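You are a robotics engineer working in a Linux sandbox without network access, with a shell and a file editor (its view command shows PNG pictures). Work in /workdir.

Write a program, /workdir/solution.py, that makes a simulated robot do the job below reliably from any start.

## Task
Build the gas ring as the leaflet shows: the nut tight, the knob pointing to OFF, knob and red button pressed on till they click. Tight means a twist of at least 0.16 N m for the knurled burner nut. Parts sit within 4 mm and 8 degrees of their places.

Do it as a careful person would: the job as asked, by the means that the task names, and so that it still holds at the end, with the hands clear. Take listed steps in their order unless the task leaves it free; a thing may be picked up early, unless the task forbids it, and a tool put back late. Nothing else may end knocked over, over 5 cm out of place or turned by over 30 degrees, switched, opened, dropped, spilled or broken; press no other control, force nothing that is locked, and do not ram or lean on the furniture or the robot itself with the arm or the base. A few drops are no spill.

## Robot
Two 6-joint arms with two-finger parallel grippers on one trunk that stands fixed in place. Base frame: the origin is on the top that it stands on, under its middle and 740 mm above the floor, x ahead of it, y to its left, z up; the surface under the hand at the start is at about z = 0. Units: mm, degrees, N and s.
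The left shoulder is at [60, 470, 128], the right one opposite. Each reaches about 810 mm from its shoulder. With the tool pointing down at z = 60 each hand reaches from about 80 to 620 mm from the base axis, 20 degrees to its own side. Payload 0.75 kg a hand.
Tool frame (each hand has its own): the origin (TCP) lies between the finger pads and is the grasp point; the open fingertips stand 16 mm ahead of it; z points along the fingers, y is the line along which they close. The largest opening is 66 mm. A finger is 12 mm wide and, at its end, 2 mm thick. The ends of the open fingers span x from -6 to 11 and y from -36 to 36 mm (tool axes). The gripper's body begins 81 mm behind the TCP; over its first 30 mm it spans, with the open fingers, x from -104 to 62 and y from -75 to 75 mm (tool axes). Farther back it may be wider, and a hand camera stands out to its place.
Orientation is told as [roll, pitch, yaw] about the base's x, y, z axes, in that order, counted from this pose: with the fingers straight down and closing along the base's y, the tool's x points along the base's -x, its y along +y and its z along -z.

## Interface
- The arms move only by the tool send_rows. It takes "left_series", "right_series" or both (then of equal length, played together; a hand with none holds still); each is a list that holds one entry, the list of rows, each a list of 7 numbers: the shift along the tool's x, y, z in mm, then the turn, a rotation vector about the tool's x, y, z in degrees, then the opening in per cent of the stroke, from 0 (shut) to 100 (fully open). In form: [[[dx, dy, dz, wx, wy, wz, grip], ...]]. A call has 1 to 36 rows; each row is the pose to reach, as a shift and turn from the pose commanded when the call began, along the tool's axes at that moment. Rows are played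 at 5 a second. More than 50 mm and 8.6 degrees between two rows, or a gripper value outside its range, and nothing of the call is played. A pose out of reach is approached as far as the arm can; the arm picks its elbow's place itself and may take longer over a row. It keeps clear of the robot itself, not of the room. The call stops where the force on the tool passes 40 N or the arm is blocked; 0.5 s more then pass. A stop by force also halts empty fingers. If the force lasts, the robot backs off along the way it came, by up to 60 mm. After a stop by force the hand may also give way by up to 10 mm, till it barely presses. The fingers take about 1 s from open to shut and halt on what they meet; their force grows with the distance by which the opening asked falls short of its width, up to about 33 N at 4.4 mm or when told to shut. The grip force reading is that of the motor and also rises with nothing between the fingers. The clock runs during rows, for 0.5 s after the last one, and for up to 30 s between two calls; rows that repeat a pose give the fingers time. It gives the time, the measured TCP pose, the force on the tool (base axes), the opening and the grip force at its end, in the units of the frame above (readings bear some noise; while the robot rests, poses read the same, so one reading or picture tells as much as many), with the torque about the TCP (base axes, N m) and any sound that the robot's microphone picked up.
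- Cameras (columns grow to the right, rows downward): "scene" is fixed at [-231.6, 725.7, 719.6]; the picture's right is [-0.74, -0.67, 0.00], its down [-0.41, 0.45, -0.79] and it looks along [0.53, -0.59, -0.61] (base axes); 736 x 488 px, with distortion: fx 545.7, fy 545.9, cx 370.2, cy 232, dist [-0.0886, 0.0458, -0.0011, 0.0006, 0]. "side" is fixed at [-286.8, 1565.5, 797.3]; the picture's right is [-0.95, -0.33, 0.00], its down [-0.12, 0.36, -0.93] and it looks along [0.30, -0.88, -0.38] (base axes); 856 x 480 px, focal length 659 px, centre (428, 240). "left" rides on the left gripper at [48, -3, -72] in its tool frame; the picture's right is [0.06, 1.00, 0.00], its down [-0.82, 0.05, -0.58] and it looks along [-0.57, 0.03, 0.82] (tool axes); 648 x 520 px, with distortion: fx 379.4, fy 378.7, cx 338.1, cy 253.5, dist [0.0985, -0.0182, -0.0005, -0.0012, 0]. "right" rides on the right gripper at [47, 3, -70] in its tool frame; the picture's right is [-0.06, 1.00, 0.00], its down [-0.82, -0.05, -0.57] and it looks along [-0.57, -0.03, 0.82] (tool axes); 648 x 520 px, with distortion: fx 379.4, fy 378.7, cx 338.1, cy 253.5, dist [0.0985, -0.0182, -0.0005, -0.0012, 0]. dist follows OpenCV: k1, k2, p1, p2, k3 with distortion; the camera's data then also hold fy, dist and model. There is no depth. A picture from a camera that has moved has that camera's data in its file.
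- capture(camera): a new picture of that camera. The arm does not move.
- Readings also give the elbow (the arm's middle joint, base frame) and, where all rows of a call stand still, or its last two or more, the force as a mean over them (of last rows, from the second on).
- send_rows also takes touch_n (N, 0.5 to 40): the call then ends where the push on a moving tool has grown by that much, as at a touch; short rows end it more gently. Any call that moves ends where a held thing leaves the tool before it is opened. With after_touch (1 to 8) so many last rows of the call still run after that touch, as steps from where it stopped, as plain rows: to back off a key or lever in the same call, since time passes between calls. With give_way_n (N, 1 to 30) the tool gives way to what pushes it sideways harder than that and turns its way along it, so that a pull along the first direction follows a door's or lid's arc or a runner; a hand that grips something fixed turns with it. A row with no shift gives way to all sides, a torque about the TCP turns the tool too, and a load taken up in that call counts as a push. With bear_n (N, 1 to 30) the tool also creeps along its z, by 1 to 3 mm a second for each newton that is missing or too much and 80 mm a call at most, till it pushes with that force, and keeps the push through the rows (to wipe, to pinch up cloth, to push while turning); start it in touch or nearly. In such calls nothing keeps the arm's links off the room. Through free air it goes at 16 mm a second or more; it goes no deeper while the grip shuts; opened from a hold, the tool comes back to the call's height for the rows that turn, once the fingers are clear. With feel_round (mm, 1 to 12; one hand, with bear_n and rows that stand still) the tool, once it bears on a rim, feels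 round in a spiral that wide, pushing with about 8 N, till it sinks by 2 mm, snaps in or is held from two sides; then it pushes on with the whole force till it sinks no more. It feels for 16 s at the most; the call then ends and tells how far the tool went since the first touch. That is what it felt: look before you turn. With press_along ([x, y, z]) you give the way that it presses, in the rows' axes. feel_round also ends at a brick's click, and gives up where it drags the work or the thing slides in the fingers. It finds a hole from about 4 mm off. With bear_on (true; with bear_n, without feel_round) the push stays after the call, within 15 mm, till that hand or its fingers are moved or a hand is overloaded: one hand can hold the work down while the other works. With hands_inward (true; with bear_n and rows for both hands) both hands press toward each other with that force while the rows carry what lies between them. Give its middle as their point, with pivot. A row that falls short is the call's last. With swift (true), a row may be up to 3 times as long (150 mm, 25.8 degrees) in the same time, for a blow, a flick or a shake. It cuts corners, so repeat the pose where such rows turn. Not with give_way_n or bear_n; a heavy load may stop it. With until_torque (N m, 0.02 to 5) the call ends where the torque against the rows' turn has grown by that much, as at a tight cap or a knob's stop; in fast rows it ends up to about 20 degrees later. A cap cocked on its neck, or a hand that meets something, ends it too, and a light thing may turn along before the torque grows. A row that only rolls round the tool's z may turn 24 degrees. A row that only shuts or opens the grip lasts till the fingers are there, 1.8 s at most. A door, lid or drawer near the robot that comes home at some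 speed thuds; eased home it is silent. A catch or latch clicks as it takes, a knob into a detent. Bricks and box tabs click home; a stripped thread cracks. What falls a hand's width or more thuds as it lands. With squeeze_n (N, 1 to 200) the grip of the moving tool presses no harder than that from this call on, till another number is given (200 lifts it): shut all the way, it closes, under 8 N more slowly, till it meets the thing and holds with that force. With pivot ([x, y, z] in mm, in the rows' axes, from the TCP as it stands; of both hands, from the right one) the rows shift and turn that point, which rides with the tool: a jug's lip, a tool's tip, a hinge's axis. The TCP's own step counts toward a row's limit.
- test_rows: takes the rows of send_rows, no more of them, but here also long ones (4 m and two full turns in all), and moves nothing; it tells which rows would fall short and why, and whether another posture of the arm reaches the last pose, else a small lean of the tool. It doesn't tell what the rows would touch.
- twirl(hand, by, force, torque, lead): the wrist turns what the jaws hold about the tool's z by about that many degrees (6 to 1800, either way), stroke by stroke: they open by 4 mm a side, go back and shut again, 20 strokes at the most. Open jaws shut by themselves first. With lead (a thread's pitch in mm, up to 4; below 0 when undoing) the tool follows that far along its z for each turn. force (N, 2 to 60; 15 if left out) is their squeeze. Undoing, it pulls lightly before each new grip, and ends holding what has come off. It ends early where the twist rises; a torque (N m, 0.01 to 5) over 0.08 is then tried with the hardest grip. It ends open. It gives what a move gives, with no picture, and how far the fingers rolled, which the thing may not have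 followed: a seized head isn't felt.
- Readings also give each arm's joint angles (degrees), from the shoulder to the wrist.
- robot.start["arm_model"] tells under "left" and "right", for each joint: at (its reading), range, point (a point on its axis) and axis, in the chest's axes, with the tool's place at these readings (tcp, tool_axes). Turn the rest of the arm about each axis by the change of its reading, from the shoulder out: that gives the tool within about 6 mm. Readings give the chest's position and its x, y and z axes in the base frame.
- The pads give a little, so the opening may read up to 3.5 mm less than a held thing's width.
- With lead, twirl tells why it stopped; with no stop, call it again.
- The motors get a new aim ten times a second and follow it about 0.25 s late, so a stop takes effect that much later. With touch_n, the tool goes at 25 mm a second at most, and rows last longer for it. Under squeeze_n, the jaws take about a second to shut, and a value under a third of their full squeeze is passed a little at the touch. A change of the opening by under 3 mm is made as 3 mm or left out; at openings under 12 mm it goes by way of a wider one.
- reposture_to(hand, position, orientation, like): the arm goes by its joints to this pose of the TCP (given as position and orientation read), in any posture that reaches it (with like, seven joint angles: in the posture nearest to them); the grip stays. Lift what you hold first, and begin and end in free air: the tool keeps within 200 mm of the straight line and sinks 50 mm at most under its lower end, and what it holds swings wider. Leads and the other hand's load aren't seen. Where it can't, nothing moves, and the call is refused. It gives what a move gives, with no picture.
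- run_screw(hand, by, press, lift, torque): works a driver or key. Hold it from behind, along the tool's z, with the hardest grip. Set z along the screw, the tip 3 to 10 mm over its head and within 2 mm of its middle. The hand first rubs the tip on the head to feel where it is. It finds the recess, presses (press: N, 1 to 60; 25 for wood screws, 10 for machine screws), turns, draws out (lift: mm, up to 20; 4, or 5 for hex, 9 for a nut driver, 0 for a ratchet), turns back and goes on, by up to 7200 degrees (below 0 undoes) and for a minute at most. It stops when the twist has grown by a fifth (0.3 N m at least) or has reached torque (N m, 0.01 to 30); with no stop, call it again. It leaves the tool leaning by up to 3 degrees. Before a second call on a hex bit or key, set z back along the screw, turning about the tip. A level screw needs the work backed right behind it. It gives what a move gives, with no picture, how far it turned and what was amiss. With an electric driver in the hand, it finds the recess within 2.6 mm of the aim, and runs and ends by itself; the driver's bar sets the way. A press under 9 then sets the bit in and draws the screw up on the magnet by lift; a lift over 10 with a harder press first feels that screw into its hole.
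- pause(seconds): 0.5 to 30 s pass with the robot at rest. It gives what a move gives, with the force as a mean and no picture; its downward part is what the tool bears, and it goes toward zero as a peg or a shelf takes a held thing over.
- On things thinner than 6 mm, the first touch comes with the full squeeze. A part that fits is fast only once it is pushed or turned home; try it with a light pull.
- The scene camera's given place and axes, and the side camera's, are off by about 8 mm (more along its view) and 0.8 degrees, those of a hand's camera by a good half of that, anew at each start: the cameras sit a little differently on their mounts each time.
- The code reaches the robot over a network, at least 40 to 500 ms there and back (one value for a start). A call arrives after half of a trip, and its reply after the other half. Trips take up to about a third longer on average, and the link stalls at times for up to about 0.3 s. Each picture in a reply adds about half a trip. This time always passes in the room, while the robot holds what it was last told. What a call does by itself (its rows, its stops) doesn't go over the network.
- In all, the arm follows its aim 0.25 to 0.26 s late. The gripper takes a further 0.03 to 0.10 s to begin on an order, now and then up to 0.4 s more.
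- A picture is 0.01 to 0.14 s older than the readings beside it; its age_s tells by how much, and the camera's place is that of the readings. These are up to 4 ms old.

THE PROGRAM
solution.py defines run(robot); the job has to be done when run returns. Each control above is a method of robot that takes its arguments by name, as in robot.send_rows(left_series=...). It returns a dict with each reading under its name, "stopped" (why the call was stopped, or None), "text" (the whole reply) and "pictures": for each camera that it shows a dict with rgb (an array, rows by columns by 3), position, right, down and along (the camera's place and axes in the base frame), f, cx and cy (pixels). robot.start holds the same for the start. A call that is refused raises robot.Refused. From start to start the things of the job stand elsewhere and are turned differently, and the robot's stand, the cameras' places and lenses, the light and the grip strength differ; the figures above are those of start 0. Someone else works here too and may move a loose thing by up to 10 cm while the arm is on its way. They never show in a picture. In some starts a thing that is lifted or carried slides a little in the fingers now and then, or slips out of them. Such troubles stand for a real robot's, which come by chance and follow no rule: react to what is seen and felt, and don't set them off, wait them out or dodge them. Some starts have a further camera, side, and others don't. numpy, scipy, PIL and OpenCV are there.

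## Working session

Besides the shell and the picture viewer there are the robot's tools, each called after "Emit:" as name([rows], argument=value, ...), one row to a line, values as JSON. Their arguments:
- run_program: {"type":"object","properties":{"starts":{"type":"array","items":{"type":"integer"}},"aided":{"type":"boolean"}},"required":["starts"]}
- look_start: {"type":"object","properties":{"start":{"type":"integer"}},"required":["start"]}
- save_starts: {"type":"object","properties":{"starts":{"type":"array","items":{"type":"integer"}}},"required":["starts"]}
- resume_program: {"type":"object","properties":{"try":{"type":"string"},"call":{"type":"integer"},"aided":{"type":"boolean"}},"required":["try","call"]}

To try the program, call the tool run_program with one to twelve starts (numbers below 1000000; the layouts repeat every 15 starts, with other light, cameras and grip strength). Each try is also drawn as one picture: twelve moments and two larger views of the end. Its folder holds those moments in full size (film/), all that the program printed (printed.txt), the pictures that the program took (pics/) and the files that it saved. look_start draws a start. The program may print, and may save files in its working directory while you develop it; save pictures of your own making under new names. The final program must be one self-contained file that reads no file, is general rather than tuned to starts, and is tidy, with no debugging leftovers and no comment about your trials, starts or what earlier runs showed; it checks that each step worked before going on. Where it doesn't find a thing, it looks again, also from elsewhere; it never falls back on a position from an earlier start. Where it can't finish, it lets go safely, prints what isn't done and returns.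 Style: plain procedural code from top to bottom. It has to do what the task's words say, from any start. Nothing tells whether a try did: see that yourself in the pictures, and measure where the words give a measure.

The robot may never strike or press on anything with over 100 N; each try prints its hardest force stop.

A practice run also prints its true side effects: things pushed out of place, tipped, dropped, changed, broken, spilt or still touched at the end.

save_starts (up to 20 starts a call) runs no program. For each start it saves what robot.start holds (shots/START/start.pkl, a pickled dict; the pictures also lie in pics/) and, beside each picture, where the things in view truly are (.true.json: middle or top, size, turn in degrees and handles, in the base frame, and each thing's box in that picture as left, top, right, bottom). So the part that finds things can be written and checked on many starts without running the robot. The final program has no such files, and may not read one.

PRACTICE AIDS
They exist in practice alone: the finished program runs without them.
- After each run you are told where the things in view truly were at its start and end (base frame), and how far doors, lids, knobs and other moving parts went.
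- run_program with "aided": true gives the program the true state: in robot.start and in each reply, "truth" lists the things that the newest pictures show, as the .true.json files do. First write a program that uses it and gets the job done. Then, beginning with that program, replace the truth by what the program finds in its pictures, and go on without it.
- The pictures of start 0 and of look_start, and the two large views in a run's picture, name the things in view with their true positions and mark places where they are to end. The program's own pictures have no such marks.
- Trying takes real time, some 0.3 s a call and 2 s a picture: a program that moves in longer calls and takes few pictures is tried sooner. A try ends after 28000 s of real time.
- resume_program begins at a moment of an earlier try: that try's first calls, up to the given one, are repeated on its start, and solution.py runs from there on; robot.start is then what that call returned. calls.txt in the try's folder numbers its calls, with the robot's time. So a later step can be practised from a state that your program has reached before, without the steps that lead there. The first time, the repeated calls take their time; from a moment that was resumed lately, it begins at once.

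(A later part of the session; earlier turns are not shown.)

View /workdir/v/end043.png

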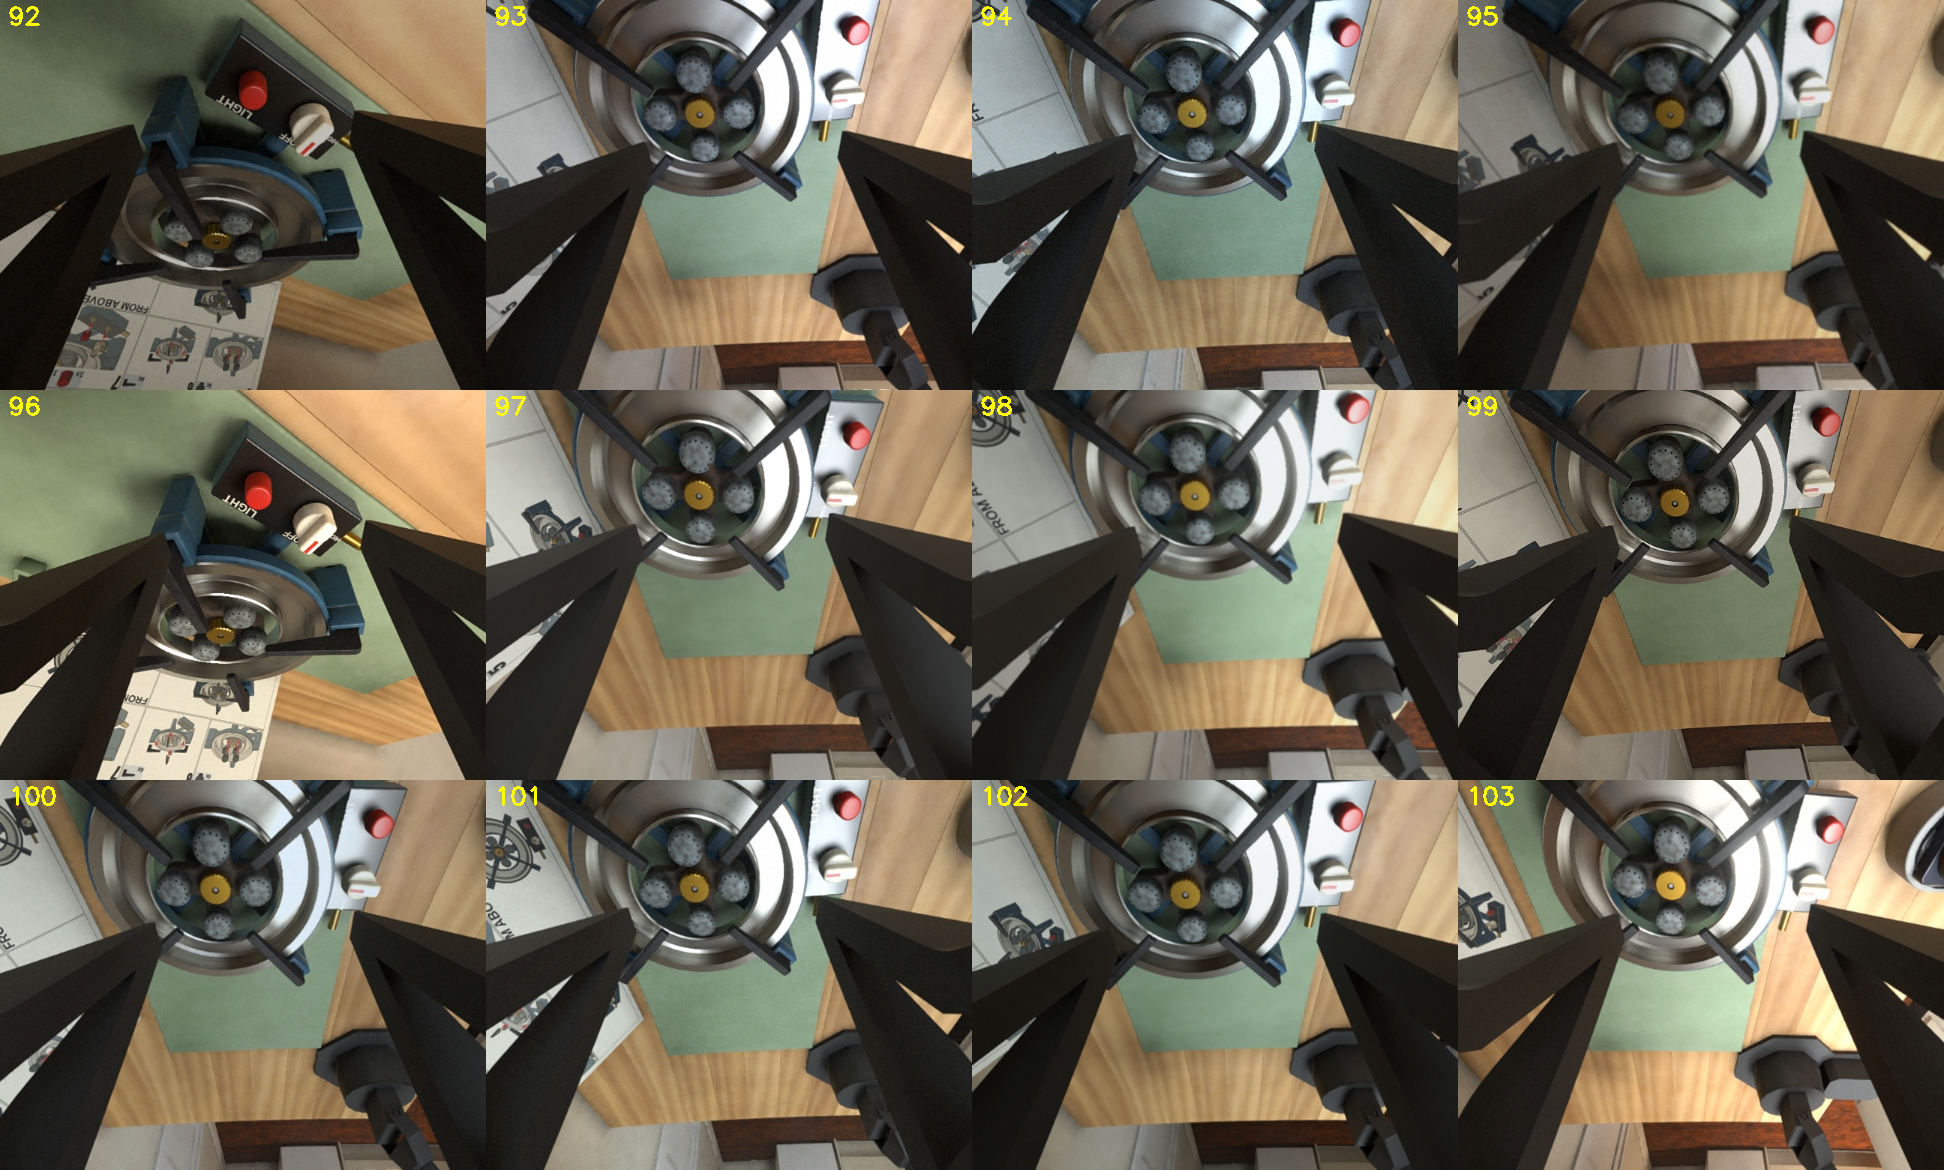

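```bash
cd /workdir && python - <<'E'
import ast,tokenize,io
t=open('solution.py').read()
for tok in tokenize.generate_tokens(io.StringIO(t).readline):
    if tok.type==tokenize.COMMENT: print(tok.start[0],tok.string[:150])
tree=ast.parse(t)
for n in tree.body:
    if isinstance(n,ast.FunctionDef) and n.lineno<1240 and ast.get_docstring(n): print(n.lineno,n.name,':',' '.join(ast.get_docstring(n).split())[:200])
E
grep -n "print(\|time\.\|sleep\|np\.save\|imwrite\|np\.load" solution.py
```

```text
19 # the robot and all that is known about it and the table; filled by begin()
22 # ---------------------------------------------------------------- geometry
95 # ---------------------------------------------------------------- shapes
183 # a head's cap as a ball, and its ports counted from the top
253 # ---------------------------------------------------------------- arms
258 # about how far each joint trails its command
259 # and how far its weight may pull it off
260 # N m for each degree that a joint is commanded beyond its angle
261 # how far the elbow and the hand may swing out from the shoulder toward a side wall
262 # how high the wrist may rise toward the shelf
496 # ---------------------------------------------------------------- pictures
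498 # A tone is (warmth, greenness, brightness), counted from the mat's own tone. Each colour is a few clusters of tones,
499 # given by their mean and their spread.
810 # ---------------------------------------------------------------- keeping clear
940 # ---------------------------------------------------------------- calibration and survey
943 # from the hand camera past the fingertips, in the tool's axes
944 # joint offsets, then the camera's seat
947 # (x on the stand, distance, bearing, slant)
949 # (x, y on the hand's own side, distance, bearing, slant)
1110 # ---------------------------------------------------------------- finding the parts
1127 # radii: the part's ring seen from above; symmetry: the turn after which it looks the same, 0 for any; rests: how it
1128 # may lie; seats: its places on the stand or the cross; entry, inside and stop: how high over its seat it meets the mouth,
1129 # is past it, and stops unless it is screwed or pressed; steepest: the tilt of the hand allowed there.
1166 # in the leaflet's order
1168 # how far a part's pose may be from a first guess
1353 # ---------------------------------------------------------------- choosing how to move a part
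1355 # how far the hand stays back from a grasp to look at the part
1356 # the cost of a grasp from which the part has to be put down and taken anew
1482 # ---------------------------------------------------------------- taking and placing
1484 # how high over the mouth of its seat a part arrives
1485 # where the fingers press, in the tool's axes
1486 # how far a part may shift and turn in the fingers, in the tool's axes
1518 # held by its round skirt
1519 # with the second camera and the base
1787 # ---------------------------------------------------------------- the job
1789 # for each part
24 pose : Pose from a shift and a rotation vector.
52 nudge : T shifted by step[:3] and turned by step[3:] about its own point `about`, along the outer axes.
58 step_between : The step that nudges A into B.
71 nearest_turn : T turned about its own z by a multiple of `symmetry`, or freely if that is 0, to lie like the other pose.
77 project : Pixels of points given in the camera's axes.
88 rays_through : Unit vectors in the camera's axes.
106 rounded : An outline from (x, y, cut, pieces): each corner is cut back along both sides and joined by an arc in pieces.
115 loft : A solid through (outline, height) loops: outer walls run upward, inner walls downward.
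128 shrunk : The outline drawn together to a point, which closes a loft.
143 spot : A flat mark that faces along the z of T.
158 shape : Joins solids into a mesh with its edges and a cloud of points on its surface.
186 stand_solids : The stand about the foot of its ring's axis, with the valve box toward -x.
215 knob_solids : The knob with its mark toward +x.
224 finger_solids : The fingers at an opening, in the tool's axes, with or without their bulky bases.
288 joints_for : Joint angles for one tool pose or a stack of them; beyond its reach the elbow is stretched.
302 joint_room : Degrees left to the nearest limit of the joints or of the room at true tool poses; below zero they are out of reach.
312 loading : How friction grows in the joints as the arm reaches out.
318 tool : Where the tool truly is.
349 in_short_steps : The commands, with more put between those that lie too far apart for one row.
360 send : Plays commanded joint angles as rows. Returns the reply, with `done` if all of them were played.
380 renew_command : After a stop the commanded pose is only roughly known; this sets it anew, which needs free air.
393 follow : Moves through true joint angles. Friction makes each joint trail its command and weight pulls it off, so it is commanded ahead by both; a move through free air brings them up to date.
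417 line : Joint angles along a straight line, at most `pace` mm apart.
428 settle : Moves to T and corrects until the tool is over it; a small error in height is left alone.
440 arrive_from_above : Comes straight down to T, again and again until the tool ends right over it; friction then acts in the joints as it will on the way further down. Returns whether it has come near.
453 grip : Opens or shuts the fingers and returns the width that they reach.
459 roll : Turns the last joint alone to an angle. Returns whether it got there.
466 bear_down : Presses straight down with a force.
471 push_more : Adds a force, in the base's axes, to that with which the fingertips push on what they touch.
479 swing : Tool poses along a move by the joints that rises to at least `height` between its ends.
521 colour_tables : For each colour and each cell of the tone space, how surely that tone shows the colour; the last entry stands for burnt-out pixels.
542 mat_tone : The colour of the mat in a picture, or None if little of it shows.
589 likeness : For each pixel, from 0 to 1, how surely it shows this colour.
594 clearness : For each point, from 0 to 1, how well the shot shows it: not if the stand is in the way or the light too bright.
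604 in_picture : Which points, given in the camera's axes, lie in the picture and not behind the fingers.
613 hidden : Which points lie behind a mesh; M and the points are in the camera's axes.
630 visible_edges : Points along the edges of a mesh that show in the shot, with their pixels and outward normals.
656 slopes : How an image changes along the normals of edge points, at each half pixel within reach.
667 match_edges : Finds the picture's edge near each edge point. A long reach takes only rims, by their colour.
689 fit : Fits meshes to pictures. Each term is (shot, mesh, place, screens): place(x) gives the mesh's pose in the camera's axes for the unknowns x, which are expected within `spread` of zero. Returns x and, f
716 pooled : The share of edge points that agree, over several terms of a fit.
721 fit_near_or_far : The better of two fits: one that trusts the expected poses, and one that first seeks the rims by their colour. While a term agrees badly, the other starts are tried as well.
735 match_colours : Slides the mesh's coloured silhouette over the picture by up to `span` pixels. Tells the pixel of its centre where it fits best, the area in square mm that speaks for it less that against it (votes), 
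769 ports_agree : A head's outline is nearly round from any side, so its tilt shows best in its two rings of dark ports. Returns the share of the dark dots on it that lie on these rings, and 1 for any other mesh.
794 slide_to_colours : T shifted, freely or about level, to where the shots show the mesh's colours, and how much of them it covers.
824 off_the_mat : How far points lie outside the mat along its x and its y; below zero is inside.
829 above_ground : How high points are over the mat or the table.
834 obstacles : Points on everything that stands on the table, but for one part.
851 arm_cloud : Points on a hand and on what it holds.
858 gap_to : About how far the hand at pose T stays from the cloud's points, up to 40 mm, while each finger closes by `sweep`.
872 clearance : The same for the cloud and the table.
878 accepted : Whether the robot finds that the hand can go through these poses without meeting the robot's own body.
886 way_to : Tool poses along the lowest way to T that keeps the hand and its load clear of everything, or None.
911 go : Takes the hand to T; if there is no straight way, then from higher up or from a high pose on its own side.
934 travel : Like go, after the other hand has made room.
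952 viewpoint : The tool pose whose camera looks at the target from a distance, slanted away from the shoulder.
958 view : Takes a picture of the target from the nearest viewpoint that can be reached, or returns None.
968 top_view : A map over GRID of how surely the level plane at that height has the colour; NaN where no shot sees it.
982 patches : The connected patches of a mask over GRID as arrays of points, largest first.
988 sight_stand : The stand's pose in the camera's axes, searched around the guesses, or None.
1004 find_stand : Looks over the table until the stand is found. Returns the shot and the stand's pose in its camera's axes.
1017 adopt : Takes x as the calibration: both arms' errors, then the places of the stand and the mat.
1025 calibrate_roughly : Makes the calibration agree with the stand's poses as the cameras saw them, but for quarter turns.
1037 face_stand : But for its valve box, the stand looks alike from four sides; this takes the quarter turn that fits best.
1045 locate_mat : The place and the turn at which the mat's outline takes in most of its own colour and least of the table's.
1056 calibrate_finely : Makes the calibration agree with the edges of the stand, the mat and the fingers in all shots.
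1079 survey : Pictures of the hand's own half of the table.
1086 calibrate : Finds the errors of the arms' readings and of the cameras' seats, and where the stand and the mat are.
1116 grasps : Ways to hold a part about a centre: the fingers close across `width`, along the y of the axes turned by a spin, and are tilted about that line; their tips reach `beyond` the centre. Shallow grasps cos
1171 set_down : The mesh, turned so, resting on the mat or the table with its centre over the place.
1177 resting_ways : For each way in which a part may rest at a place, flat or over the mat's edge, its turns about the vertical.
1192 screens_for : The things of known pose that may hide a part, or the base that it sits on, in a shot.
1202 fit_part : Fits a part near T to the shots. Tells its pose, the share of its edges that agree, and how its colours match.
1215 measure : The best pose of a part of this kind near a place, among all the ways it may lie, or None.
1233 measure_askew : The same for a part that may lean on something in any way; this takes far longer.
1950:            print(f"Setback: {trouble}.")
1985:            print(f"Setback: {trouble}.")
1996:            print(f"Setback: {trouble}.")
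2008:        print(f"Stopped: {trouble}.")
2010:        print("Not done: the hands could not be taken back.")
2012:    print(f"Not done: {', '.join(undone)}." if undone else "The gas ring is built.")
```

```bash
cd /workdir && cat src/6_survey.py src/5_room.py | grep -v "^\s*note(" 
```

```text
# ---------------------------------------------------------------- calibration and survey

GRID = np.stack(np.meshgrid(np.arange(-150, 700, 3.0), np.arange(-680, 680, 3.0), indexing="ij"), -1)
SIGHT_LINE = pose((48, 0, -72)) @ pitch(-18)  # from the hand camera past the fingertips, in the tool's axes
ARM_SPREAD = [2.5, 1.2, 1.2, 4, 2.5, 4] + [4, 4, 8, 0.5, 0.5, 0.5]  # joint offsets, then the camera's seat
CALIBRATION_SPREAD = np.array(ARM_SPREAD * 2 + [1e4] * 6)
STAND_VIEWS = [(0, 300, -10, 22), (0, 280, 45, 25), (-110, 230, 60, 18), (-120, 190, 0, 18), (-80, 240, -60, 18),
               (0, 280, -50, 22), (0, 290, 0, 48)]  # (x on the stand, distance, bearing, slant)
TABLE_VIEWS = [(330, 200, 390, 0, 15), (450, 370, 400, 0, 15), (250, 430, 400, 0, 10), (110, 310, 390, 20, 8),
               (150, 170, 380, 0, 12)]  # (x, y on the hand's own side, distance, bearing, slant)


def viewpoint(hand, target, distance, turn=0.0, slant=18.0):
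    """The tool pose whose camera looks at the target from a distance, slanted away from the shoulder."""
    facing = yaw(bearing(target - SHOULDER[hand]) + turn, target) @ pitch(-slant) @ FINGERS_DOWN
    return facing @ rise(-distance) @ inv(SIGHT_LINE)


def view(hand, target, distance, turn=0.0, slant=18.0):
    """Takes a picture of the target from the nearest viewpoint that can be reached, or returns None."""
    choices = itertools.product((0, 10, 20, -10, 30), (0, 25, -25, 50, -50), (0, -30, 40))
    for more_slant, more_turn, farther in sorted(choices, key=lambda c: norm(np.array(c) / (10, 25, 30))):
        T = viewpoint(hand, np.array(target, float), distance + farther, turn + more_turn, slant + more_slant)
        if joint_room(hand, T) > 0 and clearance(T, job.arms[hand].opening, obstacles()) > 15 and travel(hand, T):
            return look(hand)
    return None


def top_view(shots, colour, height):
    """A map over GRID of how surely the level plane at that height has the colour; NaN where no shot sees it."""
    points = np.concatenate([GRID, np.full(GRID.shape[:2] + (1,), height)], -1).reshape(-1, 3)
    total, weights = np.zeros(len(points)), np.zeros(len(points))
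    for shot in shots:
        local = apply(inv(camera_of(shot)), points)
        seen = in_picture(shot, local)
        column, row = np.round(project(shot.lens, local[seen])).astype(int).T
        weight = (300 / norm(local[seen], axis=1)) ** 4 * (1 if colour == "blue" else clearness(shot, points[seen]))
        total[seen] += weight * likeness(shot, colour)[row, column]
        weights[seen] += weight
    return np.where(weights > 0.005, total / (weights + 1e-9), np.nan).reshape(GRID.shape[:2])


def patches(mask, join=1):
    """The connected patches of a mask over GRID as arrays of points, largest first."""
    count, labels = cv2.connectedComponents(cv2.dilate(np.uint8(mask), np.ones((join, join), np.uint8)))
    return sorted((GRID[mask & (labels == k)] for k in range(1, count)), key=len, reverse=True)


def sight_stand(shot, guesses):
    """The stand's pose in the camera's axes, searched around the guesses, or None."""
    T = max((slide_to_colours([shot], STAND, guess, 70) for guess in guesses), key=lambda found: found[1])[0]
    to_camera = inv(camera_of(shot))
    best = (0.55, None)
    for turn in (0, 4, -4):
        def place(x):
            return to_camera @ nudge(T @ yaw(turn), x, (0, 0, 50))
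        x, agreement = fit([(shot, STAND, place, ())], [15, 15, 15, 5, 5, 5], (24, 16, 12, 8, 8, 5, 4, 3, 3))
        if agreement[0, 0] > best[0] and agreement[0, 1] > 150:
            best = (agreement[0, 0], place(x))
        if best[0] > 0.72:
            break
    return best[1]


def find_stand(hand):
    """Looks over the table until the stand is found. Returns the shot and the stand's pose in its camera's axes."""
    for x, y, turn in [(290, 30, 0), (290, 30, 30), (300, 200, 0), (420, 50, 0), (170, 50, 0), (300, -120, 0)]:
        shot = view(hand, (x, side_of(hand) * y, 60), 380, side_of(hand) * turn, 25)
        blue = patches(top_view([shot], "blue", 60) > 0.5, 3) if shot else []
        if blue and len(blue[0]) > 500:
            centre = np.r_[cv2.minEnclosingCircle(np.float32(blue[0]))[0], MAT_TOP]
            M = sight_stand(shot, [yaw(angle, centre) for angle in range(0, 360, 10)])
            if M is not None:
                return shot, M
    raise Setback("the stand was not found")


def adopt(x):
    """Takes x as the calibration: both arms' errors, then the places of the stand and the mat."""
    for arm, errors in zip(job.arms.values(), x[:24].reshape(2, 12)):
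        arm.offsets, arm.mount = errors[:6], arm.given_mount @ pose(errors[6:9], errors[9:])
    job.stand, job.mat = (yaw(angle, (px, py, MAT_TOP)) for px, py, angle in x[24:].reshape(2, 3))
    job.calibration = x


def calibrate_roughly(sightings):
    """Makes the calibration agree with the stand's poses as the cameras saw them, but for quarter turns."""
    sightings = [(shot, nearest_turn(M, inv(camera_of(shot)) @ job.stand, 90)) for shot, M in sightings]

    def misses(x):
        adopt(x)
        steps = [step_between(M @ rise(150), inv(camera_of(shot)) @ job.stand @ rise(150)) for shot, M in sightings]
        return np.r_[np.ravel(np.array(steps) / (0.7, 0.7, 0.7, 0.2, 0.2, 0.2)), x / CALIBRATION_SPREAD]
    adopt(least_squares(misses, job.calibration, loss="soft_l1", f_scale=2, max_nfev=12,
                        x_scale=np.minimum(CALIBRATION_SPREAD, 5)).x)


def face_stand(shots):
    """But for its valve box, the stand looks alike from four sides; this takes the quarter turn that fits best."""
    def agreement(angle):
        matches = [match_edges(shot, STAND, inv(camera_of(shot)) @ job.stand @ yaw(angle), 4) for shot in shots]
        return np.concatenate([edges.found & (np.abs(edges.offsets) < 1.5) for edges in matches]).mean()
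    adopt(job.calibration + np.eye(30)[26] * max(range(0, 360, 90), key=agreement))


def locate_mat(shots):
    """The place and the turn at which the mat's outline takes in most of its own colour and least of the table's."""
    evidence = np.nan_to_num(top_view(shots, "mat", MAT_TOP) - top_view(shots, "wood", MAT_TOP))
    around, finds = 3.0 * (np.stack(np.indices((291, 291)), -1) - 145), []
    for angle in range(-90, 90):
        outline = (np.abs(around @ yaw(angle)[:2, :2]) <= MAT.vertices[:, :2].max(0)).all(-1)
        taken_in = cv2.filter2D(evidence, -1, np.float64(outline), borderType=cv2.BORDER_CONSTANT)
        finds.append((taken_in.max(), *GRID.reshape(-1, 2)[taken_in.argmax()], angle))
    return max(finds)[1:]


def calibrate_finely(shots):
    """Makes the calibration agree with the edges of the stand, the mat and the fingers in all shots."""
    x = np.r_[job.calibration[:27], locate_mat(shots)]
    adopt(x)

    def placing(shot, name):
        def place(step):
            adopt(x + step)
            return inv(camera_of(shot)) @ getattr(job, name) if name else inv(job.arms[shot.hand].mount)
        return place

    terms = [(shot, STAND, placing(shot, "stand"), ()) for shot in shots]
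    terms += [(shot, MAT, placing(shot, "mat"), [(STAND, inv(camera_of(shot)) @ job.stand)]) for shot in shots]
    for hand in HANDS:
        for shot in [shot for shot in shots if shot.hand == hand][:3]:
            bare = SimpleNamespace(**{**vars(shot), "blocked": np.zeros_like(shot.blocked)})
            terms.append((bare, shape(*finger_solids(shot.width)), placing(shot, None), ()))
    step, agreement = fit(terms, CALIBRATION_SPREAD, (20, 10, 6, 4, 3, 2))
    adopt(x + step)
    if sum(share < 0.4 for share, count in agreement[:len(shots)] if count > 150) > 2:
        raise Setback("the pictures of the stand do not agree")


def survey(hand, aside=0):
    """Pictures of the hand's own half of the table."""
    shots = [view(hand, (x, side_of(hand) * y, 10), distance, side_of(hand) * (turn + aside), slant + abs(aside) / 3)
             for x, y, distance, turn, slant in TABLE_VIEWS]
    return [shot for shot in shots if shot]


def calibrate():
    """Finds the errors of the arms' readings and of the cameras' seats, and where the stand and the mat are."""
    sightings, shots = [], []
    for hand in HANDS:
        sightings.append(find_stand(hand))
        if len(sightings) == 1:
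            first = camera_of(sightings[0][0]) @ sightings[0][1]
            adopt(np.r_[np.zeros(24), first[:2, 3], bearing(first[:3, 0]), np.zeros(3)])
        calibrate_roughly(sightings)
        for along, distance, turn, slant in STAND_VIEWS:
            shot = view(hand, apply(job.stand, (along, 0, 45)), distance, side_of(hand) * turn, slant)
            M = sight_stand(shot, [job.stand]) if shot else None
            if M is not None:
                sightings.append((shot, M))
                calibrate_roughly(sightings)
        if sum(shot.hand == hand for shot, _ in sightings) < 4:
            raise Setback(f"the {hand} camera could not be calibrated")
        face_stand([shot for shot, _ in sightings])
        shots += survey(hand)
    shots += [shot for shot, _ in sightings]
    calibrate_finely(shots)
    return shots
# ---------------------------------------------------------------- keeping clear

def column(x, y, radius, height):
    return lathe("other", [(radius, 0), (radius, height), (0, height)], 16, pose((x, y, 0)))


ROBOT = shape(column(0, 0, 48, 55), column(0, 0, 25, 400), *[column(x, y, radius, height) for x, y, _ in SHOULDER.values()
                                                             for radius, height in [(100, 25), (62, 150)]])
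MAT_BORDER = MAT.cloud[(np.abs(MAT.cloud[:, :2]) > (145, 395)).any(1) & (MAT.cloud[:, 2] > -1)]
HAND_BODY = shape(block("other", -104, 62, -75, 75, -200, -81), block("other", 30, 70, -25, 25, -110, -58),
                  block("other", -21, 36, -55, 55, -81, -42))
HAND_CORNERS = np.array([*itertools.product((-104, 66), (-75, 75), (-81, -200)), (70, 0, -58)], float)


def off_the_mat(points):
    """How far points lie outside the mat along its x and its y; below zero is inside."""
    return np.abs(apply(inv(job.mat), points)[..., :2]) - MAT.vertices[:, :2].max(0)


def above_ground(points):
    """How high points are over the mat or the table."""
    return points[..., 2] - (MAT_TOP if job.mat is None else np.where(off_the_mat(points).max(-1) < 0, MAT_TOP, 0))


def obstacles(but=None):
    """Points on everything that stands on the table, but for one part."""
    clouds = [ROBOT.cloud[::5], *job.scenery]
    clouds += [apply(job.stand, STAND.cloud)] if job.stand is not None else []
    clouds += [apply(part.pose, part.kind.mesh.cloud) for part in job.parts if part is not but and not part.held]
    return np.concatenate(clouds)


@functools.cache
def fingers(width):
    return shape(*finger_solids(width, base=True))


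def hand_cloud(T, opening):
    return apply(T, np.r_[fingers(round(opening)).cloud, HAND_BODY.cloud[::11]])


def arm_cloud(hand):
    """Points on a hand and on what it holds."""
    arm = job.arms[hand]
    load = [apply(arm.load.pose, arm.load.kind.mesh.cloud)] if arm.load else []
    return np.concatenate([hand_cloud(tool(hand), arm.width), *load])


def gap_to(T, opening, cloud, sweep=0):
    """About how far the hand at pose T stays from the cloud's points, up to 40 mm, while each finger closes by `sweep`."""
    x, y, z = inv(T)[:3, :3] @ (cloud - T[:3, 3]).T
    near = (z < 56) & (z > -240) & (np.abs(x + 17) < 127) & (np.abs(y) < 115)
    x, y, z, half = x[near], np.abs(y[near]), z[near], opening / 2
    back = np.clip((16 - z) / 50, 0, 1)
    finger = np.maximum.reduce([z - 16, -36 - z, 0.93 * (-1.4 - 18 * back - x), x - 8.6 - 9.5 * back,
                                half - sweep + 5 * back - y, 0.9 * (y - half - 2 - 24 * back)])
    base = np.maximum.reduce([z + 34, -81 - z, -21 - x, x - 36, y - half - 42])
    camera = np.maximum.reduce([z + 58, -110 - z, 30 - x, x - 70, y - 25])
    body = np.maximum.reduce([z + 81, -200 - z, -104 - x, x - 62, y - 75])
    return np.minimum.reduce([finger, base, camera, body]).min(initial=40)


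def clearance(T, opening, cloud, sweep=0):
    """The same for the cloud and the table."""
    tips = [(x, side * (opening / 2 + 2), 16) for x in (-1.4, 8.6) for side in (-1, 1)]
    return min(gap_to(T, opening, cloud, sweep), above_ground(apply(T, np.r_[HAND_CORNERS, tips])).min())


def accepted(hand, poses):
    """Whether the robot finds that the hand can go through these poses without meeting the robot's own body."""
    arm = job.arms[hand]
    picked = np.array(poses)[np.unique(np.linspace(0, len(poses) - 1, 36).astype(int))]
    rows = rows_for(hand, joints_for(hand, picked) - arm.offsets)
    return "would fall short" not in job.robot.test_rows(**{hand + "_series": [rows]})["text"]


def way_to(hand, T):
    """Tool poses along the lowest way to T that keeps the hand and its load clear of everything, or None."""
    arm, start, cloud = job.arms[hand], tool(hand), np.r_[obstacles(), arm_cloud(other(hand))]
    tree = cKDTree(cloud) if arm.load else None

    def room(P):
        gap = clearance(P, arm.opening, cloud)
        if arm.load:
            carried = apply(P @ arm.seating, arm.load.kind.mesh.cloud[::4])
            gap = min(gap, tree.query(carried, distance_upper_bound=40)[0].min(), above_ground(carried).min())
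        return gap

    needed = min(15, room(start) - 2, room(T) - 2)
    lowest, limit = min(start[2, 3], T[2, 3]), min(-4, joint_room(hand, start) - 1)
    for height in np.arange(lowest, max(lowest + 1, 300), 20):
        poses = swing(hand, start, T, height)
        if joint_room(hand, poses).min() > limit and all(room(P) >= needed for P in poses) and accepted(hand, poses):
            return poses
    return None


def home(hand):
    return yaw(-15 * side_of(hand), (300, side_of(hand) * 480, 240)) @ FINGERS_DOWN


def go(hand, T):
    """Takes the hand to T; if there is no straight way, then from higher up or from a high pose on its own side."""
    def along(poses):
        reply = follow(hand, joints_for(hand, poses))
        if "force" in str(reply["stopped"]):
            raise Setback(f"the {hand} hand has met something on its way")
        return reply["done"]

    if job.arms[hand].adrift:
        renew_command(hand)
    drawn_back = pose(np.r_[0.08 * (SHOULDER[hand] - tool(hand)[:3, 3])[:2], 60]) @ tool(hand)
    for stop in (None, drawn_back, home(hand)):
        if stop is not None and (poses := way_to(hand, stop)) is not None:
            along(poses)
        if (poses := way_to(hand, T)) is not None:
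            return along(poses)
    return False


def go_home(hand):
    return norm(step_between(tool(hand), home(hand))) < 40 or go(hand, home(hand))


def travel(hand, T):
    """Like go, after the other hand has made room."""
    go_home(other(hand))
    return go(hand, T)
```

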